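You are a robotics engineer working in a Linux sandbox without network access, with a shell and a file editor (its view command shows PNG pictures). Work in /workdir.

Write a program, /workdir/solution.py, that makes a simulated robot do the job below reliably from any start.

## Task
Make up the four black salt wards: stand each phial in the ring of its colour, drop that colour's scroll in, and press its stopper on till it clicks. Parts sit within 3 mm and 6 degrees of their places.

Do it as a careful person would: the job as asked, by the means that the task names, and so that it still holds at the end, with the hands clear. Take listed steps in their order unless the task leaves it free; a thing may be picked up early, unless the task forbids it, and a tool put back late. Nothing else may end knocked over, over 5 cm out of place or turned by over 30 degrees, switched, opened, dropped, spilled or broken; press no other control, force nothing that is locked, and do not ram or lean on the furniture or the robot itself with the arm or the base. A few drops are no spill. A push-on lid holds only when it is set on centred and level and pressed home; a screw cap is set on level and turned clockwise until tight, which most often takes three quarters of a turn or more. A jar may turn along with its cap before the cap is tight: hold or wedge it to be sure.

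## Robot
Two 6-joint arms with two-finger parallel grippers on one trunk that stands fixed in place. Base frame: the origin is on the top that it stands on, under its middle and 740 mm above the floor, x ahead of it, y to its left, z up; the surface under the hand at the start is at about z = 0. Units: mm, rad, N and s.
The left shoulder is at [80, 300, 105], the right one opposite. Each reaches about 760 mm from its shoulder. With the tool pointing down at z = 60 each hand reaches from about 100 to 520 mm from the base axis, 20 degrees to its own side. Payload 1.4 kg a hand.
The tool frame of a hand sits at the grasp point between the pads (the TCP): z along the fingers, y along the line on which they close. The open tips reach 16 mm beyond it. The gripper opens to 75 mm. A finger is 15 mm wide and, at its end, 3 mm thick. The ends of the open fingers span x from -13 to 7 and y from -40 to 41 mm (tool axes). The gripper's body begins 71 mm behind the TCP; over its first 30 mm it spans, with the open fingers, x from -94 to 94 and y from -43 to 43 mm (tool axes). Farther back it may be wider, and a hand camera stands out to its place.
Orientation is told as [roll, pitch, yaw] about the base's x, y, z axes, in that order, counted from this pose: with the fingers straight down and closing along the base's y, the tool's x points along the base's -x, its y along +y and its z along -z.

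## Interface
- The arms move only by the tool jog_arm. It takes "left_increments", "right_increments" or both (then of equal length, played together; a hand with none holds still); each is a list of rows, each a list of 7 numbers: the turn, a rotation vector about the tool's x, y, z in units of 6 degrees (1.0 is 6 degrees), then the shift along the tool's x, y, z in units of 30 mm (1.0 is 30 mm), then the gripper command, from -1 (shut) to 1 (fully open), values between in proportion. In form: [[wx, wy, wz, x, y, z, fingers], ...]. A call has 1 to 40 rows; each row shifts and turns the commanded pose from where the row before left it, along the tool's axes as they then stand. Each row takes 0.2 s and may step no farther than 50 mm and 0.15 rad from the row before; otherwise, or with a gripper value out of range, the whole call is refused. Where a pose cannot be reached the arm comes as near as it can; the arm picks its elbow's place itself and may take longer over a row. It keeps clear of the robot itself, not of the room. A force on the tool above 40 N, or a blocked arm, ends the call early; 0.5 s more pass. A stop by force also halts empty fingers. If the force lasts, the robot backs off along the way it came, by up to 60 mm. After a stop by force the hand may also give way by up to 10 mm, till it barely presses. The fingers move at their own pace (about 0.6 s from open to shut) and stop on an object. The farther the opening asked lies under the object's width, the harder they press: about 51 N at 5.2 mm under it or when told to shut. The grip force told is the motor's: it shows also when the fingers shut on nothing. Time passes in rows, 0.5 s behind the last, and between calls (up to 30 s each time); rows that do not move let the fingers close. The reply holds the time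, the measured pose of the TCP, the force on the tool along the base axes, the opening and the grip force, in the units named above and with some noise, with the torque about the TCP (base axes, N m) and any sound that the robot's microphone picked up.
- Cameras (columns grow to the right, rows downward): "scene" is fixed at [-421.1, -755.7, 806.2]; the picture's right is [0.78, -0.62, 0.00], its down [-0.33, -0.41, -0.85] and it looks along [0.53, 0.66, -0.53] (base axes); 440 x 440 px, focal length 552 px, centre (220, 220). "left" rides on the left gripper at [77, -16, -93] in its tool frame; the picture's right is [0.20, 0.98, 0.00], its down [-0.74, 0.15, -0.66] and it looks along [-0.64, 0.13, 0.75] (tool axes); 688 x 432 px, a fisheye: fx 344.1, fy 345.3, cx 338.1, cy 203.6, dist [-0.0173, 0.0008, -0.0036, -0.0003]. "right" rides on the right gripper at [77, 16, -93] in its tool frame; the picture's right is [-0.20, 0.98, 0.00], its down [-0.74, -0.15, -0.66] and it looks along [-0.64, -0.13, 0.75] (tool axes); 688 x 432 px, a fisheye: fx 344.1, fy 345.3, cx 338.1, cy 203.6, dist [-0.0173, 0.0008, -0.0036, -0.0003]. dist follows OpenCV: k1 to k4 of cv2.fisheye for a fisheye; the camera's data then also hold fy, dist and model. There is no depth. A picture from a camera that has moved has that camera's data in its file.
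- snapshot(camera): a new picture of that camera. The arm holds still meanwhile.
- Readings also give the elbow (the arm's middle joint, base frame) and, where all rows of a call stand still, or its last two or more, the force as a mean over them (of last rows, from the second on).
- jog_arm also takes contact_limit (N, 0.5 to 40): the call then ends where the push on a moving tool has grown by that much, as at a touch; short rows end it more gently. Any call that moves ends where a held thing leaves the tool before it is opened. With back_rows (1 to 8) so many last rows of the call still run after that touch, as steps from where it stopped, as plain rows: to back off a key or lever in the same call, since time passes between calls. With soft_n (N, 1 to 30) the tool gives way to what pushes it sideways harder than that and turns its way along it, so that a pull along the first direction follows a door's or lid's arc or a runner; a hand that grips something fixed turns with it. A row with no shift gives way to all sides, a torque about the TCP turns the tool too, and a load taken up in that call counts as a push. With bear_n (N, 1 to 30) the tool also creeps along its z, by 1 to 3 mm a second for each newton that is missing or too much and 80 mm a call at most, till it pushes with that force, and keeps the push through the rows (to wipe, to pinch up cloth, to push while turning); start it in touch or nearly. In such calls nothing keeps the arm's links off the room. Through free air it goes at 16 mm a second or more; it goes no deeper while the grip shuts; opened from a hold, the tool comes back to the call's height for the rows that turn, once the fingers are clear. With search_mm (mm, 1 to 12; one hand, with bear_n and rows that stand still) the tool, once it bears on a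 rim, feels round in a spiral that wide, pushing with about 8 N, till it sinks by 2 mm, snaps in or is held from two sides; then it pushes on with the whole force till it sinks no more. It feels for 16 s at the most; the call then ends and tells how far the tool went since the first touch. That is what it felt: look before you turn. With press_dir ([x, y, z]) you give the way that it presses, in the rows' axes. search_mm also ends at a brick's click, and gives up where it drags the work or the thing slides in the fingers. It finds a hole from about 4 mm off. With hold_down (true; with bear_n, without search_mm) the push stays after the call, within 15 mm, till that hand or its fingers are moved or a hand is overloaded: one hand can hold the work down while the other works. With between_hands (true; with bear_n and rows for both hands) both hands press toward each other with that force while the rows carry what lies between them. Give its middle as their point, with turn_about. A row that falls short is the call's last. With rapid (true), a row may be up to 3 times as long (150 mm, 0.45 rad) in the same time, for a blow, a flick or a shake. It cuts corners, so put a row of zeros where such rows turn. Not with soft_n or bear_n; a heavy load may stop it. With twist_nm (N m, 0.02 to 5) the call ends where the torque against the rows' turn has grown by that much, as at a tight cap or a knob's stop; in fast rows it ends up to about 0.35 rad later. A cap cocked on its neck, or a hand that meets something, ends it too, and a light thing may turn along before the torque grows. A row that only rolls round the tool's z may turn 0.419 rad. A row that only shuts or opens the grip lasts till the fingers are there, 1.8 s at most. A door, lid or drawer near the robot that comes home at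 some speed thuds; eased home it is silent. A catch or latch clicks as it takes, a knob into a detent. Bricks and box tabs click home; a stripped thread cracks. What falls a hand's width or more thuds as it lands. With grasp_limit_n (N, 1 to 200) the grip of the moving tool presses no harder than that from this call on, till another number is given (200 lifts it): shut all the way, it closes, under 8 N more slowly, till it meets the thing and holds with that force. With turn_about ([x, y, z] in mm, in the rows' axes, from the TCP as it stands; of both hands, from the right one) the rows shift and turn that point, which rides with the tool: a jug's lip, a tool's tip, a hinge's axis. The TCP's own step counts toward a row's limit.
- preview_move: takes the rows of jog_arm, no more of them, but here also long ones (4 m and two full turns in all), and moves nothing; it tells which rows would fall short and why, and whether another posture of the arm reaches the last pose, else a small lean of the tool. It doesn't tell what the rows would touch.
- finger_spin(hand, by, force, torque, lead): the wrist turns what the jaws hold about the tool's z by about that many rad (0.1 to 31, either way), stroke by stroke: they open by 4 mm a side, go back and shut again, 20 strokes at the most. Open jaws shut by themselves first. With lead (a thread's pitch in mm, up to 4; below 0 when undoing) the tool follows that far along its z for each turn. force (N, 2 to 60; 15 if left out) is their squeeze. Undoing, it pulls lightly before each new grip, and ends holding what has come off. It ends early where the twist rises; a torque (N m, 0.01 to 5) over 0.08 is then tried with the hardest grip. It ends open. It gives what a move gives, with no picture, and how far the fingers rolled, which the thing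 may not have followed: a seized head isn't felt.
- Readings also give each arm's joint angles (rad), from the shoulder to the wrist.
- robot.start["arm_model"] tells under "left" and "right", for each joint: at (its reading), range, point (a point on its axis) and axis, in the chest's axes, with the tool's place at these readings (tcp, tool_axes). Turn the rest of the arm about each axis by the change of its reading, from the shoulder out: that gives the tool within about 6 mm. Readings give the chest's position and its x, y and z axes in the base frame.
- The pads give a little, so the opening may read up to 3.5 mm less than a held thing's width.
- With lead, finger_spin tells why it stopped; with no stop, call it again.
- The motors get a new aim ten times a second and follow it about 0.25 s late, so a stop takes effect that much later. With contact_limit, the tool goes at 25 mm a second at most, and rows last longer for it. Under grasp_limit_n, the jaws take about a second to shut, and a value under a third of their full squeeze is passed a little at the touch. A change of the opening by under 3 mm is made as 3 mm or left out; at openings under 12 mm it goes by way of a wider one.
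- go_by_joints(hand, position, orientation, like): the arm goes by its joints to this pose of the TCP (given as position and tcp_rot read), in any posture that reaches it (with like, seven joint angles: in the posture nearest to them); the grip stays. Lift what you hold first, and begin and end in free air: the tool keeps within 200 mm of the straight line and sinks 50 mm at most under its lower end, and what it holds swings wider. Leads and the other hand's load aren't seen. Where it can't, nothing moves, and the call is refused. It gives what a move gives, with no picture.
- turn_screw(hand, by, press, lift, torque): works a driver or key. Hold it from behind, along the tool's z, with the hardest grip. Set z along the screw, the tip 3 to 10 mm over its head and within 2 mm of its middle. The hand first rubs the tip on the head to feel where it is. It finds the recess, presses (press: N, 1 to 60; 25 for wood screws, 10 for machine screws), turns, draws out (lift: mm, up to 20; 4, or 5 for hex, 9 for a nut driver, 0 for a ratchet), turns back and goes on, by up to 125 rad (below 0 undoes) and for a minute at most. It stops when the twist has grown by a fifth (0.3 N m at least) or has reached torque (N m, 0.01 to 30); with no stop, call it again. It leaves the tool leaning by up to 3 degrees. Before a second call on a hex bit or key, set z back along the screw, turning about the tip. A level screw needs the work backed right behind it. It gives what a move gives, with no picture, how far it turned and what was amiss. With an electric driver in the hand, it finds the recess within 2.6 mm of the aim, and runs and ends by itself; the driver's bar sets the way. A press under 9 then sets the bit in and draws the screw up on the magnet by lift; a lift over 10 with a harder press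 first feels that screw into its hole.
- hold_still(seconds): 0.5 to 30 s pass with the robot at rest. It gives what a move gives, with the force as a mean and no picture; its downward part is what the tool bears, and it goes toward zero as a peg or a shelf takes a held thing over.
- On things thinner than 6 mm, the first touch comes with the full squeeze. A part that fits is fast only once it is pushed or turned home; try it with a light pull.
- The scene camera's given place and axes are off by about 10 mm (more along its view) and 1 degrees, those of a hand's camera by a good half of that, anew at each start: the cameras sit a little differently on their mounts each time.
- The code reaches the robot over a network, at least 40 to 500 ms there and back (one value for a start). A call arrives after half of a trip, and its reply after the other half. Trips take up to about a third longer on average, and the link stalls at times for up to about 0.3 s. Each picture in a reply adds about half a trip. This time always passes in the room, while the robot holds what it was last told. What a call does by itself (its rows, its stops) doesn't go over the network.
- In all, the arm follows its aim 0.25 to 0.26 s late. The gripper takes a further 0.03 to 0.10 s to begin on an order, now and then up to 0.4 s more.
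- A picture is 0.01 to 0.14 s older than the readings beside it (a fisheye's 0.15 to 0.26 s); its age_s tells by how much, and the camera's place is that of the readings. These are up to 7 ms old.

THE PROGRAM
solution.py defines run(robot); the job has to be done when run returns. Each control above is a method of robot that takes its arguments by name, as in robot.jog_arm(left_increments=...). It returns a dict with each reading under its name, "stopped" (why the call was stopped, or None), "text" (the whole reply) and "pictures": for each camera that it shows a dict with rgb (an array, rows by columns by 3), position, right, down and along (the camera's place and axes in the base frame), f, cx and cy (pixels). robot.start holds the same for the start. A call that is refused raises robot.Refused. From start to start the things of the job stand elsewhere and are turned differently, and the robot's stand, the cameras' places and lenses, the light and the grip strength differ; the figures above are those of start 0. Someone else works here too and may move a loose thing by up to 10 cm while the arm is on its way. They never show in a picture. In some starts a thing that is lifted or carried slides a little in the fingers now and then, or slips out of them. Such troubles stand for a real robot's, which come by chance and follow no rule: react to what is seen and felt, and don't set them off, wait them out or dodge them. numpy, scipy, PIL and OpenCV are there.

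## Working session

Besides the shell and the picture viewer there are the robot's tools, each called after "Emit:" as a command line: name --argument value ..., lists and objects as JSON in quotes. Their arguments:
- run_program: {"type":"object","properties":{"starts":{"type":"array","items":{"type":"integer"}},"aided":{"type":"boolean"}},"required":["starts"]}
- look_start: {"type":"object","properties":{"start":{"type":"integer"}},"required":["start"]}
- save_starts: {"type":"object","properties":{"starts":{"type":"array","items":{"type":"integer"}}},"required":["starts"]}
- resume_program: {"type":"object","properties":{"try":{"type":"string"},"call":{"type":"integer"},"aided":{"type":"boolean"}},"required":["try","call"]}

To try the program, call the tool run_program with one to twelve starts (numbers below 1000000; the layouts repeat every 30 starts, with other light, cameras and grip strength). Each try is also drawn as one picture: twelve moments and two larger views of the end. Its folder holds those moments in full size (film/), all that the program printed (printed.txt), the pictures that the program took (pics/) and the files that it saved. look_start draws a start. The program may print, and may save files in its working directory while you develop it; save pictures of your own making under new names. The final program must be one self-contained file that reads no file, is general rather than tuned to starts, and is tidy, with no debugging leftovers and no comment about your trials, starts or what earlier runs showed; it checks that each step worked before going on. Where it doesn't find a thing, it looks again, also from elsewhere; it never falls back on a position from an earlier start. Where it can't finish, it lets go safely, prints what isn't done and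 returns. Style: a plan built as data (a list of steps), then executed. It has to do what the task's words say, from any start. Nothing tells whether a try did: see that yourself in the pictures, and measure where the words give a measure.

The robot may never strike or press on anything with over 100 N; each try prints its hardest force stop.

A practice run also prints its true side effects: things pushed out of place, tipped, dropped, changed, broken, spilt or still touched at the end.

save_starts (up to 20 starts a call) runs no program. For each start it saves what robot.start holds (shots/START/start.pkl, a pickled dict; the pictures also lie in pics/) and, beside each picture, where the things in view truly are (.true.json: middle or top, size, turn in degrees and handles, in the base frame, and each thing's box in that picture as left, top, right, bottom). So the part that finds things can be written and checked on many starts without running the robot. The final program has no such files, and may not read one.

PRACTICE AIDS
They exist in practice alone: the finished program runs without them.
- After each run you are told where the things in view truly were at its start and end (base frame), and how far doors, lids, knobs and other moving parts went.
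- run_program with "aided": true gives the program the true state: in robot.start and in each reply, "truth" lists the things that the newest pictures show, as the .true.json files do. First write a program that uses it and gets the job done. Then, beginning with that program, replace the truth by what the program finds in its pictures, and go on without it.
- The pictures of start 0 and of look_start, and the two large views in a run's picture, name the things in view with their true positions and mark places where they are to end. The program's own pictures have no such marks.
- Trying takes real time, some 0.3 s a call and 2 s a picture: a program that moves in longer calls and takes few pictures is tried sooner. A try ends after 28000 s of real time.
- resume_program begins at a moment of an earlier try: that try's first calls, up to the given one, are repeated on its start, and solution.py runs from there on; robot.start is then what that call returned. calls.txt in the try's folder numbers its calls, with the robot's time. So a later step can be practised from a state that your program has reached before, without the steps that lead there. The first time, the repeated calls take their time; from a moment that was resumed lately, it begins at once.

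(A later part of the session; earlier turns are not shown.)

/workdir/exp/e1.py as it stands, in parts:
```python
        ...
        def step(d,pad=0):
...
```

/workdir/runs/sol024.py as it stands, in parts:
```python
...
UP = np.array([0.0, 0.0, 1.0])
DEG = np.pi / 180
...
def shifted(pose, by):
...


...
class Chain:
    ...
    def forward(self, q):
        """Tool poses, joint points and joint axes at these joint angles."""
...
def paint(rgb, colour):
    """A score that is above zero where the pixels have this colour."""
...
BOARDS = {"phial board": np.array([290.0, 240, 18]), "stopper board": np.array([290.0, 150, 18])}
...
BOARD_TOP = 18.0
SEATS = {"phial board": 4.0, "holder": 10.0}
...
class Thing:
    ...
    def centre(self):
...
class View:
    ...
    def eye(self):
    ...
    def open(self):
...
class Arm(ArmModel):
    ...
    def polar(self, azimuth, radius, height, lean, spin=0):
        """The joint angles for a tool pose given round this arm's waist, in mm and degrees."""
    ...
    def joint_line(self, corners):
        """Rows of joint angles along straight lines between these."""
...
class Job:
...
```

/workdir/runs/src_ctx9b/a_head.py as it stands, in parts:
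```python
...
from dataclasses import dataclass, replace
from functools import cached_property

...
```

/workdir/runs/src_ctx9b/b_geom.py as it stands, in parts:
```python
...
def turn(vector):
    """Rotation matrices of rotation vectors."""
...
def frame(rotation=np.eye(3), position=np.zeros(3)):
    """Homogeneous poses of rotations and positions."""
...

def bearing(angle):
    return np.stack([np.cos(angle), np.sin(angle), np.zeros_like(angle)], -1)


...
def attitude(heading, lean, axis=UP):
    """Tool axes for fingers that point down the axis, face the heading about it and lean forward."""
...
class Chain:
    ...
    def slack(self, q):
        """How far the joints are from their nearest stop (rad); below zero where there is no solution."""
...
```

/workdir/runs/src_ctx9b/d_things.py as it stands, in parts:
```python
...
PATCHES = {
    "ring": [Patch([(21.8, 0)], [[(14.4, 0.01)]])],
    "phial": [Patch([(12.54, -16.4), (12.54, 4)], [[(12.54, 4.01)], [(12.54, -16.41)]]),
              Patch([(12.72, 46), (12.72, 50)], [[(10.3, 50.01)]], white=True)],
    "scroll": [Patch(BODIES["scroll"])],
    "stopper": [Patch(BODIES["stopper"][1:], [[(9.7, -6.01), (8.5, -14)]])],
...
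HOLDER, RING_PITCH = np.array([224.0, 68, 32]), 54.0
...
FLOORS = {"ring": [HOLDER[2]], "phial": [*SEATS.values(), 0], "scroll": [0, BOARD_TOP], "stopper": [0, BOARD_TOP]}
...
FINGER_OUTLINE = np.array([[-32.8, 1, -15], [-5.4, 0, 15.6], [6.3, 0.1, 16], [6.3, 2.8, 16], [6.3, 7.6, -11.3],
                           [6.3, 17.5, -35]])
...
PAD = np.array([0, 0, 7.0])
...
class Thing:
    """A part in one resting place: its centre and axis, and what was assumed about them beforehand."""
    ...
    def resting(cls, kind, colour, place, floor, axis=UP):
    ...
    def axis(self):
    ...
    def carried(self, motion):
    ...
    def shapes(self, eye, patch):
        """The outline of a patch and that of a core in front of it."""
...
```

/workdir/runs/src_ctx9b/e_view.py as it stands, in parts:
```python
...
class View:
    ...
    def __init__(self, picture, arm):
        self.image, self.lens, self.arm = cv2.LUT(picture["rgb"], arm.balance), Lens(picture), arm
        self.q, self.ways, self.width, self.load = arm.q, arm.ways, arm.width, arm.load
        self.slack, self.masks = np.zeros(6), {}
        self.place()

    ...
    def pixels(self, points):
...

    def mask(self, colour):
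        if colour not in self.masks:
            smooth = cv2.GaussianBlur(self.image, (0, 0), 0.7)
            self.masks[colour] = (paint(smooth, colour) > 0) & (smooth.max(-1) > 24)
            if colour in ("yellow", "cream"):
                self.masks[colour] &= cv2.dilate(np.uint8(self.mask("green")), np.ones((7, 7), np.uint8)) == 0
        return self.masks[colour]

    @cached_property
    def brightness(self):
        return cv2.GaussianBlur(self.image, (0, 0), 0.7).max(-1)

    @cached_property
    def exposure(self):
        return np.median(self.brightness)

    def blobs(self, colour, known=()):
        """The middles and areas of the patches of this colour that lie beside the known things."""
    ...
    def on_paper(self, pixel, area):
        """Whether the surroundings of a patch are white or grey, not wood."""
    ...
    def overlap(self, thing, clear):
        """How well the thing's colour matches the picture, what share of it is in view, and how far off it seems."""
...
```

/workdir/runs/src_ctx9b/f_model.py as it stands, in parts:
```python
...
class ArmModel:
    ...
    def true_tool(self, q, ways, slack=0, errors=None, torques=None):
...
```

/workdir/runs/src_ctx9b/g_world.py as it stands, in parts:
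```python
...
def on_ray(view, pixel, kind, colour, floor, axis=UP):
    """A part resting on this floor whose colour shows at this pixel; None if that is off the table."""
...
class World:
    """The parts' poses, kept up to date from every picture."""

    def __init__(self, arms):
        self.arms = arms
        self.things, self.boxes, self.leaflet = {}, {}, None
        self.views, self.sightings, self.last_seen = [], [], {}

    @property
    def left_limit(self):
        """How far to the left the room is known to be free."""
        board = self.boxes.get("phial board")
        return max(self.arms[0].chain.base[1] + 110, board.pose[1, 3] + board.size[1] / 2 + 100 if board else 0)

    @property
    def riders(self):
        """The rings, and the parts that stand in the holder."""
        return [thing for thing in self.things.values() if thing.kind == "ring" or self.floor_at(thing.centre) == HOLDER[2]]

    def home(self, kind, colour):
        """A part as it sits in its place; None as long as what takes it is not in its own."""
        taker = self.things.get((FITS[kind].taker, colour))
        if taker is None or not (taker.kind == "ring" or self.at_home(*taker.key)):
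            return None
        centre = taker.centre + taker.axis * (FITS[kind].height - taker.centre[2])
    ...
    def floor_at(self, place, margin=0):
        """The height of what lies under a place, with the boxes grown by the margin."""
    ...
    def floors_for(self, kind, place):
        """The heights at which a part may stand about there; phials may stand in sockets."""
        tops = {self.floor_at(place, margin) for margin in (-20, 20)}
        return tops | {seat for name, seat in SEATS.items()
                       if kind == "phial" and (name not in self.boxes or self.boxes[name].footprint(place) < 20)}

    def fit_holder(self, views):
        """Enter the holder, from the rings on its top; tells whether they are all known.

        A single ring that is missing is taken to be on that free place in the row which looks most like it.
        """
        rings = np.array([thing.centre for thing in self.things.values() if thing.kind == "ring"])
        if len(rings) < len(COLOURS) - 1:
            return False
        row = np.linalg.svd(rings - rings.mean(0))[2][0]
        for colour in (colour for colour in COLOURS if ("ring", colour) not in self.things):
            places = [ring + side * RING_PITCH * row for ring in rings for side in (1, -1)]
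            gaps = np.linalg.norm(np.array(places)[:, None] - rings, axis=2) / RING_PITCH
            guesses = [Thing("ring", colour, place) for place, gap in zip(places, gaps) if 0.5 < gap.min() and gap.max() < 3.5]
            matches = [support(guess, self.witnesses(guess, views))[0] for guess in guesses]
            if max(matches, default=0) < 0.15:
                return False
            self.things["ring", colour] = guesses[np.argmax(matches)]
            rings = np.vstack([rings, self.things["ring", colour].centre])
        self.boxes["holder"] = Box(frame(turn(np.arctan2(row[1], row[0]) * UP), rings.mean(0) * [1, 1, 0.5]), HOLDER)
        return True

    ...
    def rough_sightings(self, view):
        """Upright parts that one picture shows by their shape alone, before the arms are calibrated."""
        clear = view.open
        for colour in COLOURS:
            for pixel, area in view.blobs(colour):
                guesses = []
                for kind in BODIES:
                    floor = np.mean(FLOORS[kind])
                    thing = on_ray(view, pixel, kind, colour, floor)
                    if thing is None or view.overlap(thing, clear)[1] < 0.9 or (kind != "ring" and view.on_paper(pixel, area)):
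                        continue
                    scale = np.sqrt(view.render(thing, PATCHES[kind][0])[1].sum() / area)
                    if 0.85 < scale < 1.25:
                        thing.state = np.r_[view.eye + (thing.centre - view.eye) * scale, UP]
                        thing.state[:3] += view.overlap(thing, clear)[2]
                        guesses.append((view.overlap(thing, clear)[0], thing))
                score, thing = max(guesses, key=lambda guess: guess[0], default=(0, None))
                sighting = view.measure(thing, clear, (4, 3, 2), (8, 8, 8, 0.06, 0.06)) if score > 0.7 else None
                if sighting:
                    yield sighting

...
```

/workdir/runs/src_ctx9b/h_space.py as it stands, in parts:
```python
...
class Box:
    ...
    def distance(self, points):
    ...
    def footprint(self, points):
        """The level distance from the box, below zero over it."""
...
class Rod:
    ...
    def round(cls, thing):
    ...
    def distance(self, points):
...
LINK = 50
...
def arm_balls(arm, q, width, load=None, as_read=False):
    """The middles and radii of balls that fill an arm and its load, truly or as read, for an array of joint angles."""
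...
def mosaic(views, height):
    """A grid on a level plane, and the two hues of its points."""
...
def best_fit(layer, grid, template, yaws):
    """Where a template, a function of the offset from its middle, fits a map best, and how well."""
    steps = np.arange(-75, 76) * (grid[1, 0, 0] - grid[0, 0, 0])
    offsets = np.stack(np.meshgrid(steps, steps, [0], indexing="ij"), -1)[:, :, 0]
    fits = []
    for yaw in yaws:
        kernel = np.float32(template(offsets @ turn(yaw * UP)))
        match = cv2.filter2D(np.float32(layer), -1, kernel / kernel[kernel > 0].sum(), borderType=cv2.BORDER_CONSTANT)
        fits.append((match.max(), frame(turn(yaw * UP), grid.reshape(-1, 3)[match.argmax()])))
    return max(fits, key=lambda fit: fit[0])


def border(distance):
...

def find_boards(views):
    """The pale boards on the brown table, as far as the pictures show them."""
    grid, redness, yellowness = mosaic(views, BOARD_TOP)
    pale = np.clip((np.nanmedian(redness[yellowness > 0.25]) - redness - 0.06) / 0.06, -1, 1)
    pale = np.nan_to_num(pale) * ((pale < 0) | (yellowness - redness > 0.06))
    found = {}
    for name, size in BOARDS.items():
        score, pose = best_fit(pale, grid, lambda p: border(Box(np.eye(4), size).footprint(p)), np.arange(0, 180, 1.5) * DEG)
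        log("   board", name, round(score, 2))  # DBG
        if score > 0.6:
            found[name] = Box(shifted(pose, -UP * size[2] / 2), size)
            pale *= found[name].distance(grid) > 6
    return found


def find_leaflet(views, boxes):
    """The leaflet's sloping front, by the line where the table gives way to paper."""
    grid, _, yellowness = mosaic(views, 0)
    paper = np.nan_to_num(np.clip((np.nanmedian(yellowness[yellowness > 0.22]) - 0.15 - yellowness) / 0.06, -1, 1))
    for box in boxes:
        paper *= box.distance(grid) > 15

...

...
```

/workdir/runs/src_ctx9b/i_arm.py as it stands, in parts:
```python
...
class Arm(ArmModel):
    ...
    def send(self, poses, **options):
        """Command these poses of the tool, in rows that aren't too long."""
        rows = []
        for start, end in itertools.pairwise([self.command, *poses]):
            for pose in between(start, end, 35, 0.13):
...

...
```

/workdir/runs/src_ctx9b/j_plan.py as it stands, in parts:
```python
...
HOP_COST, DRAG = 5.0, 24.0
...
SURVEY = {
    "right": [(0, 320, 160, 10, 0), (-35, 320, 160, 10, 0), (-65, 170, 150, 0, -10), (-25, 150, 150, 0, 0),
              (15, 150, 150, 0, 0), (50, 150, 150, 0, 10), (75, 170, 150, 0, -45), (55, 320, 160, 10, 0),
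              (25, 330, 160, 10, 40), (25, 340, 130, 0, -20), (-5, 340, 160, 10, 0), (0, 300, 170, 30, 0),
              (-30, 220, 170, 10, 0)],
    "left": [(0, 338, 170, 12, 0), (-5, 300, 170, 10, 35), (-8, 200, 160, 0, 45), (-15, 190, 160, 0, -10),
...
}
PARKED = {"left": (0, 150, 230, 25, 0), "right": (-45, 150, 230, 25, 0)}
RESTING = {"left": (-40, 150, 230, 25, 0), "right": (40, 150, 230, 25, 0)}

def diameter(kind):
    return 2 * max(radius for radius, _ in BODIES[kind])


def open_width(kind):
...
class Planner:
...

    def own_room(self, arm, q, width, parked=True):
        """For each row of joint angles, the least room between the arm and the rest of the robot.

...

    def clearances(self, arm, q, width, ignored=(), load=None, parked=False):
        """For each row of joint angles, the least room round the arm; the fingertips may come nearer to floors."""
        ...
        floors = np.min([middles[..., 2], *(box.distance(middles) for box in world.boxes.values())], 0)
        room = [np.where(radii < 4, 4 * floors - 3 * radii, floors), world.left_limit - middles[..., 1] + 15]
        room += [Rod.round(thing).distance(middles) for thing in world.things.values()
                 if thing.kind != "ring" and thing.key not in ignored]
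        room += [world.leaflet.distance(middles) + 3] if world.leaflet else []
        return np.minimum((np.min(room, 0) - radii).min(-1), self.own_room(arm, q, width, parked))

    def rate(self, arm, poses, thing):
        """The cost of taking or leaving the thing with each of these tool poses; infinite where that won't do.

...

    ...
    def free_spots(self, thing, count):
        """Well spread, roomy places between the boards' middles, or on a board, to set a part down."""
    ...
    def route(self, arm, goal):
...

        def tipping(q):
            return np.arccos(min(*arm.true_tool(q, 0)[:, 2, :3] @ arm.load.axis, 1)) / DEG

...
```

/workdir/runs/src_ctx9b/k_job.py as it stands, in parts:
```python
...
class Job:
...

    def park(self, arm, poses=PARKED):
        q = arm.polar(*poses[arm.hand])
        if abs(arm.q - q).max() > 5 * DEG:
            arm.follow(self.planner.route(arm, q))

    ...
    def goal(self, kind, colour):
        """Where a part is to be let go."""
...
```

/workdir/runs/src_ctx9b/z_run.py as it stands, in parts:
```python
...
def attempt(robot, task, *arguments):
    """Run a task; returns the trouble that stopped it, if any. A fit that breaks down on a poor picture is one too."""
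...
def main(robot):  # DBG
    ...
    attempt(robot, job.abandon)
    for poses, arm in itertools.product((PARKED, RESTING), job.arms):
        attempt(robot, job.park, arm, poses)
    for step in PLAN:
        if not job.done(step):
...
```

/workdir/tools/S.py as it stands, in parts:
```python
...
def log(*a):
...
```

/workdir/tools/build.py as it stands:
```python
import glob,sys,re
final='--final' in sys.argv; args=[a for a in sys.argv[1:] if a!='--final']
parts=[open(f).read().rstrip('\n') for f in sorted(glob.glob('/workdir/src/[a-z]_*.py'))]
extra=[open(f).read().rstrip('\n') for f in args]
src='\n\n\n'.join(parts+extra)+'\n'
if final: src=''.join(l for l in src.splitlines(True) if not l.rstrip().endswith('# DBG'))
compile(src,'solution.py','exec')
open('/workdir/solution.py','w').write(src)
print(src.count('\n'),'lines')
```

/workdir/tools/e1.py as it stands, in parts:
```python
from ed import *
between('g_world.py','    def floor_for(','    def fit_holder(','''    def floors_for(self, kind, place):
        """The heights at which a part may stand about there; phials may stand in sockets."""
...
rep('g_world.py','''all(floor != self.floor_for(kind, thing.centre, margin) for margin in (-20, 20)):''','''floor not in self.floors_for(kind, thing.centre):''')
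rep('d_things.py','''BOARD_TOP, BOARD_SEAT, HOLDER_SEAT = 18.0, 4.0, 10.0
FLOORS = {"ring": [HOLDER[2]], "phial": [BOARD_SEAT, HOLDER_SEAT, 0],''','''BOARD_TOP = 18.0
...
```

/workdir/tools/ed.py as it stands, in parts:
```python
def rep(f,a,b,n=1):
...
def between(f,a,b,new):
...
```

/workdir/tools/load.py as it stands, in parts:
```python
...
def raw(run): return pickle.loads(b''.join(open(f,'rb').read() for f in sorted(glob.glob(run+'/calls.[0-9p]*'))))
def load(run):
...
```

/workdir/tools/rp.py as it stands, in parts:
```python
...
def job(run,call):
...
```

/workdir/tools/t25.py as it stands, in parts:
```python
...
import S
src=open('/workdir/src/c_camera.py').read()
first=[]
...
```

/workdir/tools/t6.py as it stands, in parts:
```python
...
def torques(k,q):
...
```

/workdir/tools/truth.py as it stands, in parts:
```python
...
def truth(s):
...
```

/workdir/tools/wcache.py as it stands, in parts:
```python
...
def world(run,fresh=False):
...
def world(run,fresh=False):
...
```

```bash
cd /workdir/tools && cat ed.py && python3 - <<'EOF'
from ed import *
between('h_space.py','def find_boards(views):','def find_leaflet','''def find_boards(views):
    """The wooden boards, by their edges against the redder table; the plainest is taken first."""
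    grid, redness, yellowness = mosaic(views, BOARD_TOP)
    wooden, redness = np.float32(yellowness - redness / 2 > 0.07), np.nan_to_num(redness)
    around = cv2.GaussianBlur(redness * wooden, (0, 0), 5) / (cv2.GaussianBlur(wooden, (0, 0), 5) + 1e-6)
    pale, found = np.clip((around - redness) / 0.02, -1, 1) * wooden, {}

    def fit(name):
        board = Box(np.eye(4), BOARDS[name])
        return *best_fit(pale, grid, lambda p: border(board.footprint(p)), np.arange(0, 180, 1.5) * DEG), name

    for _ in BOARDS:
        score, pose, name = max((fit(name) for name in BOARDS if name not in found), key=lambda guess: guess[0])
        log("   board", name, round(score, 2))  # DBG
        if score > 0.95:
            found[name] = Box(shifted(pose, -UP * BOARD_TOP / 2), BOARDS[name])
            pale *= found[name].distance(grid) > 12
    return found


''')
between('g_world.py','    @property\n    def left_limit','    @property\n    def riders','''    @property
    def left_limit(self):
        """How far to the left the room is known to be free: a little beyond the arm, the phials and their board."""
        phials = [thing for thing in (self.last_seen | self.things).values() if thing.kind == "phial" and thing.upright]
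        limits = [self.arms[0].chain.base[1] + 100, *(phial.centre[1] + 120 for phial in phials)]
        board = self.boxes.get("phial board")
        return max(limits + [board.pose[1, 3] + board.size[1] / 2 + 115] if board else limits)

''')
rep('j_plan.py','world.left_limit - middles[..., 1] + 15]','world.left_limit - middles[..., 1]]')
between('g_world.py','        tops = {self.floor_at(place, margin)','    def fit_holder','''        tops = {self.floor_at(place, margin) for margin in (-20, 20)}
        under = {name for name, box in self.boxes.items() if box.footprint(place) < 20} or SEATS.keys() - self.boxes.keys()
        return tops | {seat for name, seat in SEATS.items() if kind == "phial" and name in under}

''')
EOF
cat > /tmp/t.py <<'EOF'
from S import *
import pickle
class R: pass
R.start=pickle.load(open('/workdir/shots/12/start.pkl','rb')); J=Job(R); a=J.arms[0]
qs=[a.q]+[a.polar(*p) for p in SURVEY['left']]+[a.polar(*PARKED['left'])]
for p,q0,q1 in zip(SURVEY['left']+[PARKED['left']],qs,qs[1:]):
    P=a.joint_line([q0,q1]); m,r=arm_balls(a,P,75); y=m[...,1]+r
    print(p,'links',y[:,r==LINK].max().round(),'hand',y[:,r!=LINK].max().round(),'elbow',a.chain.forward(q1)[1][2].round())
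for s in range(40):
    T=truth(s); st=pickle.load(open(f'/workdir/shots/{s}/start.pkl','rb'))
    print(s,T['phial board']['centre'][:2],T['phial board']['yaw'],np.round(st['left_position']),np.round(st['right_position']),np.round(st['pictures']['scene']['position']))
EOF
PYTHONPATH=. python3 /tmp/t.py
```

```text
def rep(f,a,b,n=1):
    f='/workdir/src/'+f if '/' not in f else f
    s=open(f).read(); assert s.count(a)>=1,('not found',f,a[:60]); assert n==0 or s.count(a)==n,('count',s.count(a),a[:60]); open(f,'w').write(s.replace(a,b))
def between(f,a,b,new):
    f='/workdir/src/'+f; s=open(f).read(); i=s.index(a); j=s.index(b,i+1) if b else len(s); open(f,'w').write(s[:i]+new+s[j:])Traceback (most recent call last):
  File "/tmp/t.py", line 1, in <module>
    from S import *
  File "/workdir/tools/S.py", line 7, in <module>
    for _f in sorted(_g.glob('/workdir/src/[a-y]_*.py')): exec(compile(open(_f).read(),_f,'exec'))
                                                          ~~~~^^^^^^^^^^^^^^^^^^^^^^^^^^^^^^^^^^^^
  File "/workdir/src/a_head.py", line 12, in <module>
    import cv2
ModuleNotFoundError: No module named 'cv2'
```

```bash
cd /workdir/tools && cp /tmp/t.py t42.py && python3 t42.py
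```

```text
(0, 338, 170, 12, 0) links 350.0 hand 367.0 elbow [144. 300. 361.]
(-5, 300, 170, 10, 35) links 350.0 hand 369.0 elbow [113. 297. 367.]
(-8, 200, 160, 0, 45) links 350.0 hand 377.0 elbow [ 43. 300. 366.]
(-15, 190, 160, 0, -10) links 355.0 hand 371.0 elbow [ 44. 305. 366.]
(-50, 190, 160, 0, 0) links 362.0 hand 303.0 elbow [ 50. 312. 366.]
(-70, 190, 160, 0, 40) links 372.0 hand 236.0 elbow [ 49. 322. 365.]
(-55, 300, 170, 10, 0) links 360.0 hand 188.0 elbow [ 91. 256. 367.]
(-30, 320, 170, 10, -40) links 333.0 hand 256.0 elbow [123. 261. 363.]
(-25, 300, 180, 30, 0) links 363.0 hand 265.0 elbow [ 33. 313. 364.]
(-10, 260, 170, 10, 40) links 361.0 hand 350.0 elbow [ 73. 298. 369.]
(0, 150, 230, 25, 0) links 354.0 hand 367.0 elbow [-62. 300. 327.]
0 [348.0, 401.0] -92.0 [398. 296. 109.] [ 398. -295.  128.] [-421. -756.  806.]
1 [307.0, 349.0] -92.0 [396. 296. 115.] [ 397. -296.  120.] [-309. -808.  980.]
2 [352.0, 408.0] -92.0 [397. 296. 110.] [ 399. -296.  128.] [-158. -446.  767.]
3 [360.0, 391.0] -90.0 [397. 296. 115.] [ 398. -295.  120.] [-316. -457.  602.]
4 [351.0, 412.0] -86.0 [397. 296. 111.] [ 398. -296.  119.] [  97.  234. 1064.]
5 [345.0, 430.0] -84.0 [396. 296. 115.] [ 398. -296.  120.] [ -302. -1102.  1204.]
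6 [357.0, 191.0] -91.0 [396. 296. 114.] [ 398. -296.  120.] [  78.  -77. 1117.]
7 [360.0, 391.0] -90.0 [397. 296. 115.] [ 397. -296.  120.] [ -87.  330. 1367.]
8 [348.0, 398.0] -87.0 [397. 295. 108.] [ 398. -296.  120.] [ -40.  132. 1388.]
9 [347.0, 393.0] -86.0 [396. 296. 115.] [ 397. -296.  120.] [-439. -900. 1289.]
10 [360.0, 341.0] -90.0 [399. 296. 128.] [ 396. -296.  128.] [  63. -868.  315.]
11 [332.0, 380.0] -84.0 [394. 296. 115.] [ 397. -296.  120.] [-523. -989. 1149.]
12 [345.0, 128.0] -86.0 [397. 296. 125.] [ 160. -541.  126.] [  42. -818.  833.]
13 [351.0, 96.0] -94.0 [397. 297. 106.] [ 189. -628.  119.] [  69.   56. 1071.]
14 [345.0, 407.0] -98.0 [397. 296. 114.] [ 398. -296.  120.] [-113. -512.  767.]
15 [360.0, 391.0] -90.0 [397. 296. 115.] [ 397. -296.  120.] [-263. -577. 1094.]
16 [354.0, 387.0] -89.0 [396. 296. 115.] [ 398. -296.  120.] [-245. -445.  696.]
17 [310.0, 191.0] -90.0 [397. 296. 115.] [ 398. -296.  120.] [-484. -896.  793.]
18 [360.0, 391.0] -90.0 [397. 296. 123.] [ 397. -296.  126.] [  68. -864.  408.]
19 [349.0, 268.0] -84.0 [397. 296. 115.] [ 397. -296.  120.] [-333. -840. 1545.]
20 [348.0, 404.0] -94.0 [398. 296. 114.] [ 397. -296.  120.] [-83.  14. 620.]
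21 [354.0, 204.0] -89.0 [397. 296. 125.] [ 397. -296.  126.] [ -124. -1229.   634.]
22 [354.0, 410.0] -91.0 [395. 296. 115.] [ 397. -295.  120.] [-269. -457.  694.]
23 [360.0, 291.0] -90.0 [397. 296. 128.] [ 397. -296.  120.] [-694. -931. 1194.]
24 [355.0, 389.0] -91.0 [397. 296. 115.] [ 397. -297.  120.] [-294. -670. 1104.]
25 [360.0, 391.0] -90.0 [397. 295. 114.] [ 397. -296.  120.] [ -676. -1436.  1370.]
26 [350.0, 398.0] -95.0 [397. 295. 115.] [ 397. -296.  120.] [-305. -543.  635.]
27 [358.0, 354.0] -90.0 [397. 296. 117.] [ 398. -296.  122.] [ -97. -459.  850.]
28 [348.0, 401.0] -91.0 [396. 296. 121.] [ 399. -296.  126.] [ -643. -1450.  1387.]
29 [360.0, 391.0] -90.0 [397. 296. 127.] [ 399. -296.  127.] [-73.  16. 632.]
30 [348.0, 401.0] -92.0 [398. 296. 109.] [ 398. -295.  128.] [ -601. -1024.  1046.]
31 [307.0, 349.0] -92.0 [397. 296. 116.] [ 397. -296.  120.] [ -31.  103. 1063.]
32 [352.0, 408.0] -92.0 [398. 296. 110.] [ 400. -296.  128.] [ -535. -1479.  1409.]
33 [360.0, 391.0] -90.0 [397. 296. 115.] [ 398. -295.  120.] [-317. -516.  512.]
34 [351.0, 412.0] -86.0 [396. 296. 111.] [ 399. -296.  119.] [ -58. -793. 1029.]
35 [345.0, 430.0] -84.0 [396. 296. 115.] [ 398. -296.  120.] [-288. -442.  692.]
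36 [357.0, 191.0] -91.0 [397. 296. 114.] [ 397. -296.  120.] [  61.   -4. 1109.]
37 [360.0, 391.0] -90.0 [397. 296. 115.] [ 397. -296.  120.] [  38.  298. 1035.]
38 [348.0, 398.0] -87.0 [398. 295. 108.] [ 398. -296.  120.] [ 101.  333. 1023.]
39 [347.0, 393.0] -86.0 [396. 296. 115.] [ 396. -296.  120.] [-105.  495.  869.]
```

```bash
cd /workdir/tools && python3 - <<'EOF'
from ed import *
rep('a_head.py','from functools import cached_property','from functools import cached_property, lru_cache')
rep('e_view.py','''        self.slack, self.masks = np.zeros(6), {}
''','''        self.slack = np.zeros(6)
''')
between('e_view.py','    def mask(self, colour):','    @cached_property\n    def brightness','''    @lru_cache(maxsize=100)
    def mask(self, colour):
        smooth = cv2.GaussianBlur(self.image, (0, 0), 0.7)
        mask = (paint(smooth, colour) > 0) & (self.brightness > 24)
        if colour in ("yellow", "cream"):
            mask &= cv2.dilate(np.uint8(self.mask("green")), np.ones((7, 7), np.uint8)) == 0
        return mask

''')
between('j_plan.py','PARKED = ','\n\ndef diameter','''AHEAD = (0, 150, 230, 25, 0)
PARKED = {"left": AHEAD, "right": (-45, *AHEAD[1:])}
''')
rep('k_job.py','''    def park(self, arm, poses=PARKED):
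        q = arm.polar(*poses[arm.hand])
''','''    def park(self, arm, pose=None):
        q = arm.polar(*pose or PARKED[arm.hand])
''')
rep('z_run.py','''    for poses, arm in itertools.product((PARKED, RESTING), job.arms):
        attempt(robot, job.park, arm, poses)
''','''    for pose, arm in itertools.product((None, AHEAD), job.arms):
        attempt(robot, job.park, arm, pose)
''')
EOF
sed -i '/v.masks={}/d' rp.py wcache.py
export OMP_NUM_THREADS=1; (python3 tp.py 0 0 2 4 5 6 12 13 17 > /tmp/a.txt & python3 tp.py 0 14 19 21 22 23 24 42 43 2>&1 > /tmp/b.txt; wait) 2>&1 | tail -3; cat /tmp/a.txt /tmp/b.txt
```

```text
    R.start=pickle.load(open(f'/workdir/shots/{s}/start.pkl','rb')); J=Job(R); W=J.world; T=truth(s)
                        ~~~~^^^^^^^^^^^^^^^^^^^^^^^^^^^^^^^^^^^^^^
FileNotFoundError: [Errno 2] No such file or directory: '/workdir/shots/42/start.pkl'
0 st[ 519. -170.] t64 r9 8s
2  6s
4 sc[ 393. -263.] t90 r15; FAIL yellow stopper [ 505.  -142.    13.2    0.3   -1.     0. ] ['linf'] no grasp 15s
5 st[ 509. -124.] t131 r35>r17 14s
6 sc[ 157. -235.] t0 l11 8s
12 st[ 460. -556.] t63 r27>l13 12s
13 st[ 513. -387.] t180 r32>l20>r16 18s
17 sc[ 272. -475.] t90 r34>r13; st[ 333. -287.] t63 r11; st[ 405. -290.] t90 r23>r15 26s
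14 sc[381. -78.] t90 l15 12s
19  6s
21  5s
22  6s
23 st[ 453. -178.] t64 r20 8s
24 st[ 267. -235.] t90 r18 9s
```

```bash
cd /workdir && cat > tools/lint.py <<'EOF'
import ast,sys,re,collections
src=open('/workdir/solution.py').read(); t=ast.parse(src)
W=int(sys.argv[1]) if len(sys.argv)>1 else 120
for i,l in enumerate(src.splitlines(),1):
    if len(l)>W: print(i,len(l),l.strip())
uses=collections.Counter()
for n in ast.walk(t):
    if isinstance(n,ast.Name) and isinstance(n.ctx,ast.Load): uses[n.id]+=1
    if isinstance(n,ast.Attribute) and isinstance(n.ctx,ast.Load): uses[n.attr]+=1
for n in ast.walk(t):
    names=[]
    if isinstance(n,(ast.FunctionDef,ast.ClassDef)): names=[n.name]
    if isinstance(n,ast.Name) and isinstance(n.ctx,ast.Store): names=[n.id]
    if isinstance(n,ast.Attribute) and isinstance(n.ctx,ast.Store): names=[n.attr]
    if isinstance(n,ast.alias): names=[n.asname or n.name]
    for x in names:
        if not uses[x] and not x.startswith('_'): print('UNUSED',x,n.lineno)
for f in ast.walk(t):
    if isinstance(f,ast.FunctionDef):
        L={n.id for n in ast.walk(f) if isinstance(n,ast.Name) and isinstance(n.ctx,ast.Load)}
        S={n.id for n in ast.walk(f) if isinstance(n,ast.Name) and isinstance(n.ctx,ast.Store)}|{a.arg for a in f.args.args}
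        for x in S-L-{'_','self','cls'}: print('UNUSED LOCAL',f.name,x)
import builtins
D={n.name for n in ast.walk(t) if isinstance(n,(ast.FunctionDef,ast.ClassDef,ast.ExceptHandler))}|{n.id for n in ast.walk(t) if isinstance(n,ast.Name) and isinstance(n.ctx,ast.Store)}|{n.arg for n in ast.walk(t) if isinstance(n,ast.arg)}|{n.asname or n.name for n in ast.walk(t) if isinstance(n,ast.alias)}|set(dir(builtins))
print('UNDEFINED',{n.id for n in ast.walk(t) if isinstance(n,ast.Name)}-D)
EOF
python3 tools/build.py --final && python3 tools/lint.py 120
```

```text
2089 lines
235 123 score = np.maximum(score, np.minimum((42 - profile.max(-1)) / 40, 0.1) - 0.1 * np.maximum(profile.max(-1) - 42, 0))
264 126 return self.centre + self.focal * points[..., :2] * (angle * np.polyval(self.stretch, angle ** 2) / radius)[..., None]
356 122 level = [0.4, 0.01, 0.01, 0.01] if abs(axis[2]) > 0.99 else [0.5, 0.15, 0.15, 0.04 if kind == "stopper" else 0.01]
537 122 """Which of these pixels could show the thing's colour: none in deep shade, in glare on its top or by its cork."""
544 132 corks = [np.int32(np.round(self.pixels(shape) - corner)) for shape in thing.shapes(self.eye, PATCHES["stopper"][0])[1:]]
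619 130 slope = np.column_stack([((self.pixels(points + step) - pixels) * normal).sum(1) for step in np.eye(3) / 10]) * 10
634 122 last, fit = fit, Thing(thing.kind, thing.colour, fit.centre + step[:3], unit(fit.axis + step[3:5] @ sideways))
653 121 return load.carried(frame(turn(angle * DEG * pinch), PAD) @ frame(position=drop * down + aside * side - PAD))
667 126 ways = np.column_stack([np.r_[down, 0, 0, 0], np.r_[side, 0, 0, 0], swing, *np.kron(np.diag([0.4, 0.01]), pinch)])
799 125 poses[own] = arm.true_tool(q[own], ways[own], slack[own], errors[number].reshape(5, 6), torques[own]) @ arm.mount
917 124 return [thing for thing in self.things.values() if thing.kind == "ring" or self.floor_at(thing.centre) == HOLDER[2]]
954 123 under = {name for name, box in self.boxes.items() if box.footprint(place) < 20} or SEATS.keys() - self.boxes.keys()
969 127 guesses = [Thing("ring", colour, place) for place, gap in zip(places, gaps) if 0.5 < gap.min() and gap.max() < 3.5]
998 127 if thing is None or view.overlap(thing, clear)[1] < 0.9 or (kind != "ring" and view.on_paper(pixel, area)):
1020 121 thing = Thing.resting(kind, colour, np.median([s.thing.centre for s in group], 0), np.mean(FLOORS[kind]))
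1195 125 return cls(thing.centre + thing.axis * (heights.min() + heights.max()) / 2, thing.axis, radii.max(), np.ptp(heights))
1223 129 balls += [[-44, 0, -95, 36], [-44, 0, -135, 40], [10, 0, -130, 14], [38, 0, -122, 14], [80, 12, -98, 21], [80, -12, -98, 21]]
1239 122 grid = np.stack(np.meshgrid(np.arange(60, 720, 3.0), np.arange(-750, 690, 3.0), [height], indexing="ij"), -1)[:, :, 0]
1339 124 rows.append((pose, [*rotvec(step[:3, :3]) / (6 * DEG), *step[:3, 3] / 30, min(self.opening / 37.5 - 1, 1)]))
1341 126 reply = self.robot.jog_arm(**{f"{self.hand}_increments": np.array([row for _, row in batch]).tolist()}, **options)
1429 123 path += list(np.linspace(start, end, int(max(length / 28, angle / 0.1, abs(end - start).max() / 0.1)) + 2)[1:])
1481 122 tips = np.array(list(itertools.product(FINGER_OUTLINE[1:3, 0], np.array([-0.5, 0.5]) * open_width(thing.kind), [16])))
1511 122 The other arm may count as parked. The robot stops some way short of itself, so the last millimetres count little.
1517 122 (centres,), sizes = arm_balls(other, (other.polar(*PARKED[other.hand]) if parked else other.q)[None], other.width)
1549 124 room = np.minimum(*(self.clearances(arm, part, open_width(thing.kind), ignored, parked=True) for part in q[:2]))
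1553 126 cost = ((lean - 20 * DEG) / (18 * DEG)) ** 2 + (np.maximum(14 - room, 0) / 6) ** 2 + 3 * np.maximum(2.5 - room, 0)
1580 126 spots = np.array(list(itertools.product(np.arange(200, 480, 15.0), np.arange(min(ys) - 60, max(ys) - 60, 15.0), [0])))
1588 121 """An arm (or None), a tool pose that sets its fingertips astride a part's top, and a short way into the open."""
1591 121 solids = [Rod.round(other) for other in world.things.values() if other.kind != "ring" and other.key != thing.key]
1602 134 room = np.min([self.clearances(arm, part[rows], diameter(thing.kind) / 2, [thing.key], parked=True) for part in q], 0)
1603 126 options += [(min(gap, 6) - 6 * abs(pose[2, 1]), arm, pose) for gap, pose in zip(room, poses[rows]) if gap > 0]
1613 123 stops = [Thing.resting(*thing.key, spot, spot[2], axis) for spot in self.free_spots(thing, 5) for axis in axes]
1618 145 onward = onward[:1] + [(np.roll(costs, tip, 1) + 0.15 * tip ** 2 + (costs + best).min() + HOP_COST, stop, np.roll(poses, tip, 1))
1625 133 target = Thing.resting(*thing.key, target.centre, target.floor, poses[hand, lean, :3, :3] @ grasp[:3, :3].T @ thing.axis)
1657 125 return arm.chain.slack(q)[0] > 3 * DEG and self.clearances(arm, q, arm.opening, load=arm.load, parked=True)[0] > room
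1665 135 pose = frame(attitude(heading, lean * DEG), place * [1, 1, 0] - back * bearing(heading) + (height + arm.overhang) * UP)
1672 126 """Rows of joint angles that lead to the goal with the most room, by way of raised poses; a phial is tipped little."""
1690 128 options.sort(key=lambda corners: np.linalg.norm(np.diff(arm.chain.forward(corners)[0][:, :3, 3], axis=0), axis=1).sum())
1695 124 gaps = np.linalg.norm(arm.chain.forward(fine)[0][:, None, :3, 3] - arm.chain.forward(ends)[0][:, :3, 3], axis=2)
1917 122 """Bring the load over its opening, making sure that this is still there; returns the tool's pose for its goal."""
1938 121 """Lower the load into its opening, aiming a little aside if it catches; returns the tool's pose for its goal."""
UNUSED run 2073
UNUSED stand 1963
UNUSED press 1973
UNDEFINED set()
```

```bash
cd /workdir/tools && cp ../solution.py /tmp/pre_tidy.py && python3 - <<'EOF'
from ed import *
rep('c_camera.py','''        score = np.maximum(score, np.minimum((42 - profile.max(-1)) / 40, 0.1) - 0.1 * np.maximum(profile.max(-1) - 42, 0))
''','''        darkness = 42 - profile.max(-1)
        score = np.maximum(score, np.minimum(darkness / 40, 0.1) - 0.1 * np.maximum(-darkness, 0))
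''')
rep('c_camera.py','''        return self.centre + self.focal * points[..., :2] * (angle * np.polyval(self.stretch, angle ** 2) / radius)[..., None]
''','''        scale = angle * np.polyval(self.stretch, angle ** 2) / radius
        return self.centre + self.focal * points[..., :2] * scale[..., None]
''')
rep('d_things.py','''        level = [0.4, 0.01, 0.01, 0.01] if abs(axis[2]) > 0.99 else [0.5, 0.15, 0.15, 0.04 if kind == "stopper" else 0.01]
        level = [5, 0.15, 0.15, 0.15] if self.leaning else level
''','''        if abs(axis[2]) > 0.99:
            level = [0.4, 0.01, 0.01, 0.01]
        elif self.leaning:
            level = [5, 0.15, 0.15, 0.15]
        else:
            level = [0.5, 0.15, 0.15, 0.04 if kind == "stopper" else 0.01]
''')
rep('e_view.py','''"""Which of these pixels could show the thing's colour: none in deep shade, in glare on its top or by its cork."""''','''"""Which pixels could show the thing's colour: none in deep shade, in glare on its top or by its cork."""''')
rep('e_view.py','''            corks = [np.int32(np.round(self.pixels(shape) - corner)) for shape in thing.shapes(self.eye, PATCHES["stopper"][0])[1:]]
            cv2.polylines(canvas, corks, True, 0, 2)
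''','''            corks = thing.shapes(self.eye, PATCHES["stopper"][0])[1:]
            cv2.polylines(canvas, [np.int32(np.round(self.pixels(cork) - corner)) for cork in corks], True, 0, 2)
''')
rep('e_view.py','''                slope = np.column_stack([((self.pixels(points + step) - pixels) * normal).sum(1) for step in np.eye(3) / 10]) * 10
''','''                nudged = self.pixels(points + np.eye(3)[:, None] / 10)
                slope = ((nudged - pixels) * normal).sum(-1).T * 10
''')
rep('e_view.py','Thing(thing.kind, thing.colour, fit.centre + step[:3]','Thing(*thing.key, fit.centre + step[:3]')
rep('e_view.py','''            return load.carried(frame(turn(angle * DEG * pinch), PAD) @ frame(position=drop * down + aside * side - PAD))
''','''            slide = frame(position=drop * down + aside * side - PAD)
            return load.carried(frame(turn(angle * DEG * pinch), PAD) @ slide)
''')
rep('e_view.py','''            ways = np.column_stack([np.r_[down, 0, 0, 0], np.r_[side, 0, 0, 0], swing, *np.kron(np.diag([0.4, 0.01]), pinch)])
''','''            give = np.kron(np.diag([0.4, 0.01]), pinch)
            ways = np.column_stack([np.r_[down, 0, 0, 0], np.r_[side, 0, 0, 0], swing, *give])
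''')
rep('f_model.py','''            poses[own] = arm.true_tool(q[own], ways[own], slack[own], errors[number].reshape(5, 6), torques[own]) @ arm.mount
''','''            tools = arm.true_tool(q[own], ways[own], slack[own], errors[number].reshape(5, 6), torques[own])
            poses[own] = tools @ arm.mount
''')
rep('g_world.py','''        return [thing for thing in self.things.values() if thing.kind == "ring" or self.floor_at(thing.centre) == HOLDER[2]]
''','''        return [thing for thing in self.things.values()
                if thing.kind == "ring" or self.floor_at(thing.centre) == HOLDER[2]]
''')
rep('g_world.py','''        under = {name for name, box in self.boxes.items() if box.footprint(place) < 20} or SEATS.keys() - self.boxes.keys()
        return tops | {seat for name, seat in SEATS.items() if kind == "phial" and name in under}
''','''        under = {name for name, box in self.boxes.items() if box.footprint(place) < 20}
        unknown = SEATS.keys() - self.boxes.keys()
        return tops | {seat for name, seat in SEATS.items() if kind == "phial" and name in (under or unknown)}
''')
rep('g_world.py','''            guesses = [Thing("ring", colour, place) for place, gap in zip(places, gaps) if 0.5 < gap.min() and gap.max() < 3.5]
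''','''            guesses = [Thing("ring", colour, place) for place, gap in zip(places, gaps)
                       if gap.min() > 0.5 and gap.max() < 3.5]
''')
rep('g_world.py','''                    floor = np.mean(FLOORS[kind])
                    thing = on_ray(view, pixel, kind, colour, floor)
                    if thing is None or view.overlap(thing, clear)[1] < 0.9 or (kind != "ring" and view.on_paper(pixel, area)):
''','''                    thing = on_ray(view, pixel, kind, colour, np.mean(FLOORS[kind]))
                    printed = kind != "ring" and view.on_paper(pixel, area)
                    if thing is None or printed or view.overlap(thing, clear)[1] < 0.9:
''')
rep('g_world.py','''                thing = Thing.resting(kind, colour, np.median([s.thing.centre for s in group], 0), np.mean(FLOORS[kind]))
''','''                place = np.median([s.thing.centre for s in group], 0)
                thing = Thing.resting(kind, colour, place, np.mean(FLOORS[kind]))
''')
rep('h_space.py','''        return cls(thing.centre + thing.axis * (heights.min() + heights.max()) / 2, thing.axis, radii.max(), np.ptp(heights))
''','''        middle = thing.centre + thing.axis * (heights.min() + heights.max()) / 2
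        return cls(middle, thing.axis, radii.max(), np.ptp(heights))
''')
rep('h_space.py','''    balls += [[-44, 0, -95, 36], [-44, 0, -135, 40], [10, 0, -130, 14], [38, 0, -122, 14], [80, 12, -98, 21], [80, -12, -98, 21]]
    return np.array(balls)
''','''    motor = [[-44, 0, -95, 36], [-44, 0, -135, 40]]
    camera = [[10, 0, -130, 14], [38, 0, -122, 14], [80, 12, -98, 21], [80, -12, -98, 21]]
    return np.array(balls + motor + camera)
''')
rep('h_space.py','''    grid = np.stack(np.meshgrid(np.arange(60, 720, 3.0), np.arange(-750, 690, 3.0), [height], indexing="ij"), -1)[:, :, 0]
    layers = []
''','''    grid, layers = lattice(np.arange(60, 720, 3.0), np.arange(-750, 690, 3.0), height), []
''')
rep('h_space.py','''    offsets = np.stack(np.meshgrid(steps, steps, [0], indexing="ij"), -1)[:, :, 0]
    fits = []
''','''    offsets, fits = lattice(steps, steps), []
''')
rep('b_geom.py','''def bearing(angle):''','''def lattice(xs, ys, height=0):
    return np.stack(np.meshgrid(xs, ys, [height], indexing="ij"), -1)[:, :, 0]


def bearing(angle):''')
rep('i_arm.py','''        rows = []
        for start, end in itertools.pairwise([self.command, *poses]):''','''        rows, fingers = [], min(self.opening / 37.5 - 1, 1)
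        for start, end in itertools.pairwise([self.command, *poses]):''')
rep('i_arm.py','''*step[:3, 3] / 30, min(self.opening / 37.5 - 1, 1)]))''','''*step[:3, 3] / 30, fingers]))''')
rep('i_arm.py','''            reply = self.robot.jog_arm(**{f"{self.hand}_increments": np.array([row for _, row in batch]).tolist()}, **options)
''','''            increments = np.array([row for _, row in batch]).tolist()
            reply = self.robot.jog_arm(**{f"{self.hand}_increments": increments}, **options)
''')
rep('i_arm.py','''            path += list(np.linspace(start, end, int(max(length / 28, angle / 0.1, abs(end - start).max() / 0.1)) + 2)[1:])
''','''            rows = int(max(length / 28, angle / 0.1, abs(end - start).max() / 0.1)) + 1
            path += list(np.linspace(start, end, rows + 1)[1:])
''')
rep('j_plan.py','''    tips = np.array(list(itertools.product(FINGER_OUTLINE[1:3, 0], np.array([-0.5, 0.5]) * open_width(thing.kind), [16])))
''','''    tips = np.array([[x, side * open_width(thing.kind) / 2, 16] for x in FINGER_OUTLINE[1:3, 0] for side in (-1, 1)])
''')
rep('j_plan.py','''The other arm may count as parked. The robot stops some way short of itself, so the last millimetres count little.''','''The other arm may count as parked. The robot stops short of itself, so the last millimetres count little.''')
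rep('j_plan.py','''        (centres,), sizes = arm_balls(other, (other.polar(*PARKED[other.hand]) if parked else other.q)[None], other.width)
''','''        posture = other.polar(*PARKED[other.hand]) if parked else other.q
        (centres,), sizes = arm_balls(other, posture[None], other.width)
''')
rep('j_plan.py','''            room = np.minimum(*(self.clearances(arm, part, open_width(thing.kind), ignored, parked=True) for part in q[:2]))
''','''            room = self.least_room(arm, q[:2], open_width(thing.kind), ignored)
''')
rep('j_plan.py','''    def rate(self, arm, poses, thing):''','''    def least_room(self, arm, stages, width, ignored):
        """The least room round the arm over the stages of each move, with the other arm parked."""
        return np.min([self.clearances(arm, q, width, ignored, parked=True) for q in stages], 0)

    def rate(self, arm, poses, thing):''')
rep('j_plan.py','''            cost = ((lean - 20 * DEG) / (18 * DEG)) ** 2 + (np.maximum(14 - room, 0) / 6) ** 2 + 3 * np.maximum(2.5 - room, 0)
''','''            cost = ((lean - 20 * DEG) / (18 * DEG)) ** 2
            cost += (np.maximum(14 - room, 0) / 6) ** 2 + 3 * np.maximum(2.5 - room, 0)
''')
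rep('j_plan.py','''        spots = np.array(list(itertools.product(np.arange(200, 480, 15.0), np.arange(min(ys) - 60, max(ys) - 60, 15.0), [0])))
''','''        spots = lattice(np.arange(200, 480, 15.0), np.arange(min(ys) - 60, max(ys) - 60, 15.0)).reshape(-1, 3)
''')
rep('j_plan.py','''"""An arm (or None), a tool pose that sets its fingertips astride a part's top, and a short way into the open."""''','''"""An arm (or None), a tool pose with the fingertips astride a part's top, and a short way into the open."""''')
rep('j_plan.py','''        solids = [Rod.round(other) for other in world.things.values() if other.kind != "ring" and other.key != thing.key]
        solids += [box for box in world.boxes.values() if box.size[2] > thing.floor + 5]
''','''        solids = self.rods([thing.key]) + [box for box in world.boxes.values() if box.size[2] > thing.floor + 5]
''')
rep('j_plan.py','''        room += [Rod.round(thing).distance(middles) for thing in world.things.values()
                 if thing.kind != "ring" and thing.key not in ignored]
''','''        room += [rod.distance(middles) for rod in self.rods(ignored)]
''')
rep('j_plan.py','''    def own_room(self, arm, q, width, parked=True):''','''    def rods(self, ignored):
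        things = self.world.things.values()
        return [Rod.round(thing) for thing in things if thing.kind != "ring" and thing.key not in ignored]

    def own_room(self, arm, q, width, parked=True):''')
rep('j_plan.py','''                room = np.min([self.clearances(arm, part[rows], diameter(thing.kind) / 2, [thing.key], parked=True) for part in q], 0)
                options += [(min(gap, 6) - 6 * abs(pose[2, 1]), arm, pose) for gap, pose in zip(room, poses[rows]) if gap > 0]
''','''                room = self.least_room(arm, q[:, rows], diameter(thing.kind) / 2, [thing.key])
                options += [(min(gap, 6) - 6 * abs(pose[2, 1]), arm, pose)
                            for gap, pose in zip(room, poses[rows]) if gap > 0]
''')
rep('j_plan.py','''            stops = [Thing.resting(*thing.key, spot, spot[2], axis) for spot in self.free_spots(thing, 5) for axis in axes]
''','''            stops = [Thing.resting(*thing.key, spot, spot[2], axis)
                     for spot in self.free_spots(thing, 5) for axis in axes]
''')
rep('j_plan.py','''                onward = onward[:1] + [(np.roll(costs, tip, 1) + 0.15 * tip ** 2 + (costs + best).min() + HOP_COST, stop, np.roll(poses, tip, 1))
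                                       for stop, (costs, poses) in zip(stops, stations) for tip in tips]
''','''                del onward[1:]
                for (stop, (costs, poses)), tip in itertools.product(zip(stops, stations), tips):
                    rest = (costs + best).min() + HOP_COST + 0.15 * tip ** 2
                    onward.append((np.roll(costs, tip, 1) + rest, stop, np.roll(poses, tip, 1)))
''')
rep('j_plan.py','''            target = Thing.resting(*thing.key, target.centre, target.floor, poses[hand, lean, :3, :3] @ grasp[:3, :3].T @ thing.axis)
''','''            axis = poses[hand, lean, :3, :3] @ grasp[:3, :3].T @ thing.axis
            target = Thing.resting(*thing.key, target.centre, target.floor, axis)
''')
rep('j_plan.py','''        return arm.chain.slack(q)[0] > 3 * DEG and self.clearances(arm, q, arm.opening, load=arm.load, parked=True)[0] > room
''','''        reached = arm.chain.slack(q)[0] > 3 * DEG
        return reached and self.clearances(arm, q, arm.opening, load=arm.load, parked=True)[0] > room
''')
rep('j_plan.py','''                pose = frame(attitude(heading, lean * DEG), place * [1, 1, 0] - back * bearing(heading) + (height + arm.overhang) * UP)
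''','''                position = place * [1, 1, 0] - back * bearing(heading) + (height + arm.overhang) * UP
                pose = frame(attitude(heading, lean * DEG), position)
''')
rep('j_plan.py','''"""Rows of joint angles that lead to the goal with the most room, by way of raised poses; a phial is tipped little."""''','''"""Rows of joint angles that lead to the goal with the most room, and that tip a held phial little."""''')
rep('j_plan.py','''        options.sort(key=lambda corners: np.linalg.norm(np.diff(arm.chain.forward(corners)[0][:, :3, 3], axis=0), axis=1).sum())
''','''        options.sort(key=lambda corners: np.linalg.norm(np.diff(places(corners), axis=0), axis=1).sum())
''')
rep('j_plan.py','''            gaps = np.linalg.norm(arm.chain.forward(fine)[0][:, None, :3, 3] - arm.chain.forward(ends)[0][:, :3, 3], axis=2)
''','''            gaps = np.linalg.norm(places(fine)[:, None] - places(ends), axis=2)
''')
rep('j_plan.py','''        def tipping(q):''','''        def places(q):
            return arm.chain.forward(q)[0][:, :3, 3]

        def tipping(q):''')
rep('k_job.py','''"""Bring the load over its opening, making sure that this is still there; returns the tool's pose for its goal."""''','''"""Bring the load over its opening, making sure that this is still there; returns the tool's goal pose."""''')
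rep('k_job.py','''aiming a little aside if it catches; returns the tool's pose for its goal."""''','''aiming a little aside if it catches; returns the tool's goal pose."""''')
EOF
cd .. && python3 tools/build.py --final && python3 tools/lint.py 120; cp solution.py /tmp/post_tidy.py
cat > tools/eq.py <<'EOF'
# eq.py RUN SOL OUT : replay recorded replies into a final build, dump the calls it makes
import sys,types,pickle,resource
from load import raw
import cv2
run,sol,out=sys.argv[1:]; C=raw(f'/workdir/runs/{run}')
M=types.ModuleType('sol'); sys.modules['sol']=M; exec(open(sol).read(),M.__dict__)
def dec(r): return {**r,'pictures':{c:{**p,'rgb':cv2.imdecode(p['rgb'],1)} for c,p in r.get('pictures',{}).items()}}
made=[]
class Fake:
    class Refused(Exception): pass
    def __init__(s): s.i=0; s.start=dec(C[0][2])
    def __getattr__(s,name):
        def f(**kw):
            s.i+=1; assert s.i<len(C) and C[s.i][0]==name,(s.i,name); made.append(kw); return dec(C[s.i][2])
        return f
try: M.run(Fake())
except AssertionError as e: print('diverged',e,len(C))
pickle.dump(made,open(out,'wb')); print('rss',resource.getrusage(0).ru_maxrss//1024)
EOF
cd tools; export OMP_NUM_THREADS=1; (python3 eq.py 024_start125 /tmp/pre_tidy.py /tmp/1.pkl & python3 eq.py 024_start125 /tmp/post_tidy.py /tmp/2.pkl; wait); python3 -c "
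import pickle,numpy as np
A,B=[pickle.load(open(f'/tmp/{i}.pkl','rb')) for i in (1,2)]
print(len(A),len(B),max(abs(np.array(a[k])-np.array(b[k])).max() for a,b in zip(A,B) for k in a if 'incr' in k))"
```

```text
2127 lines
UNUSED run 2111
UNUSED stand 2001
UNUSED press 2011
UNDEFINED set()
diverged (65, 'snapshot') 377
rss 317
diverged (65, 'snapshot') 377
rss 318
64 64 3.41955644316827e-05
```

```bash
cd /workdir && python3 tools/build.py tools/rec.py && cp solution.py runs/sol025.py && cp -r src runs/src_ctx10a
```

```text
2189 lines
```

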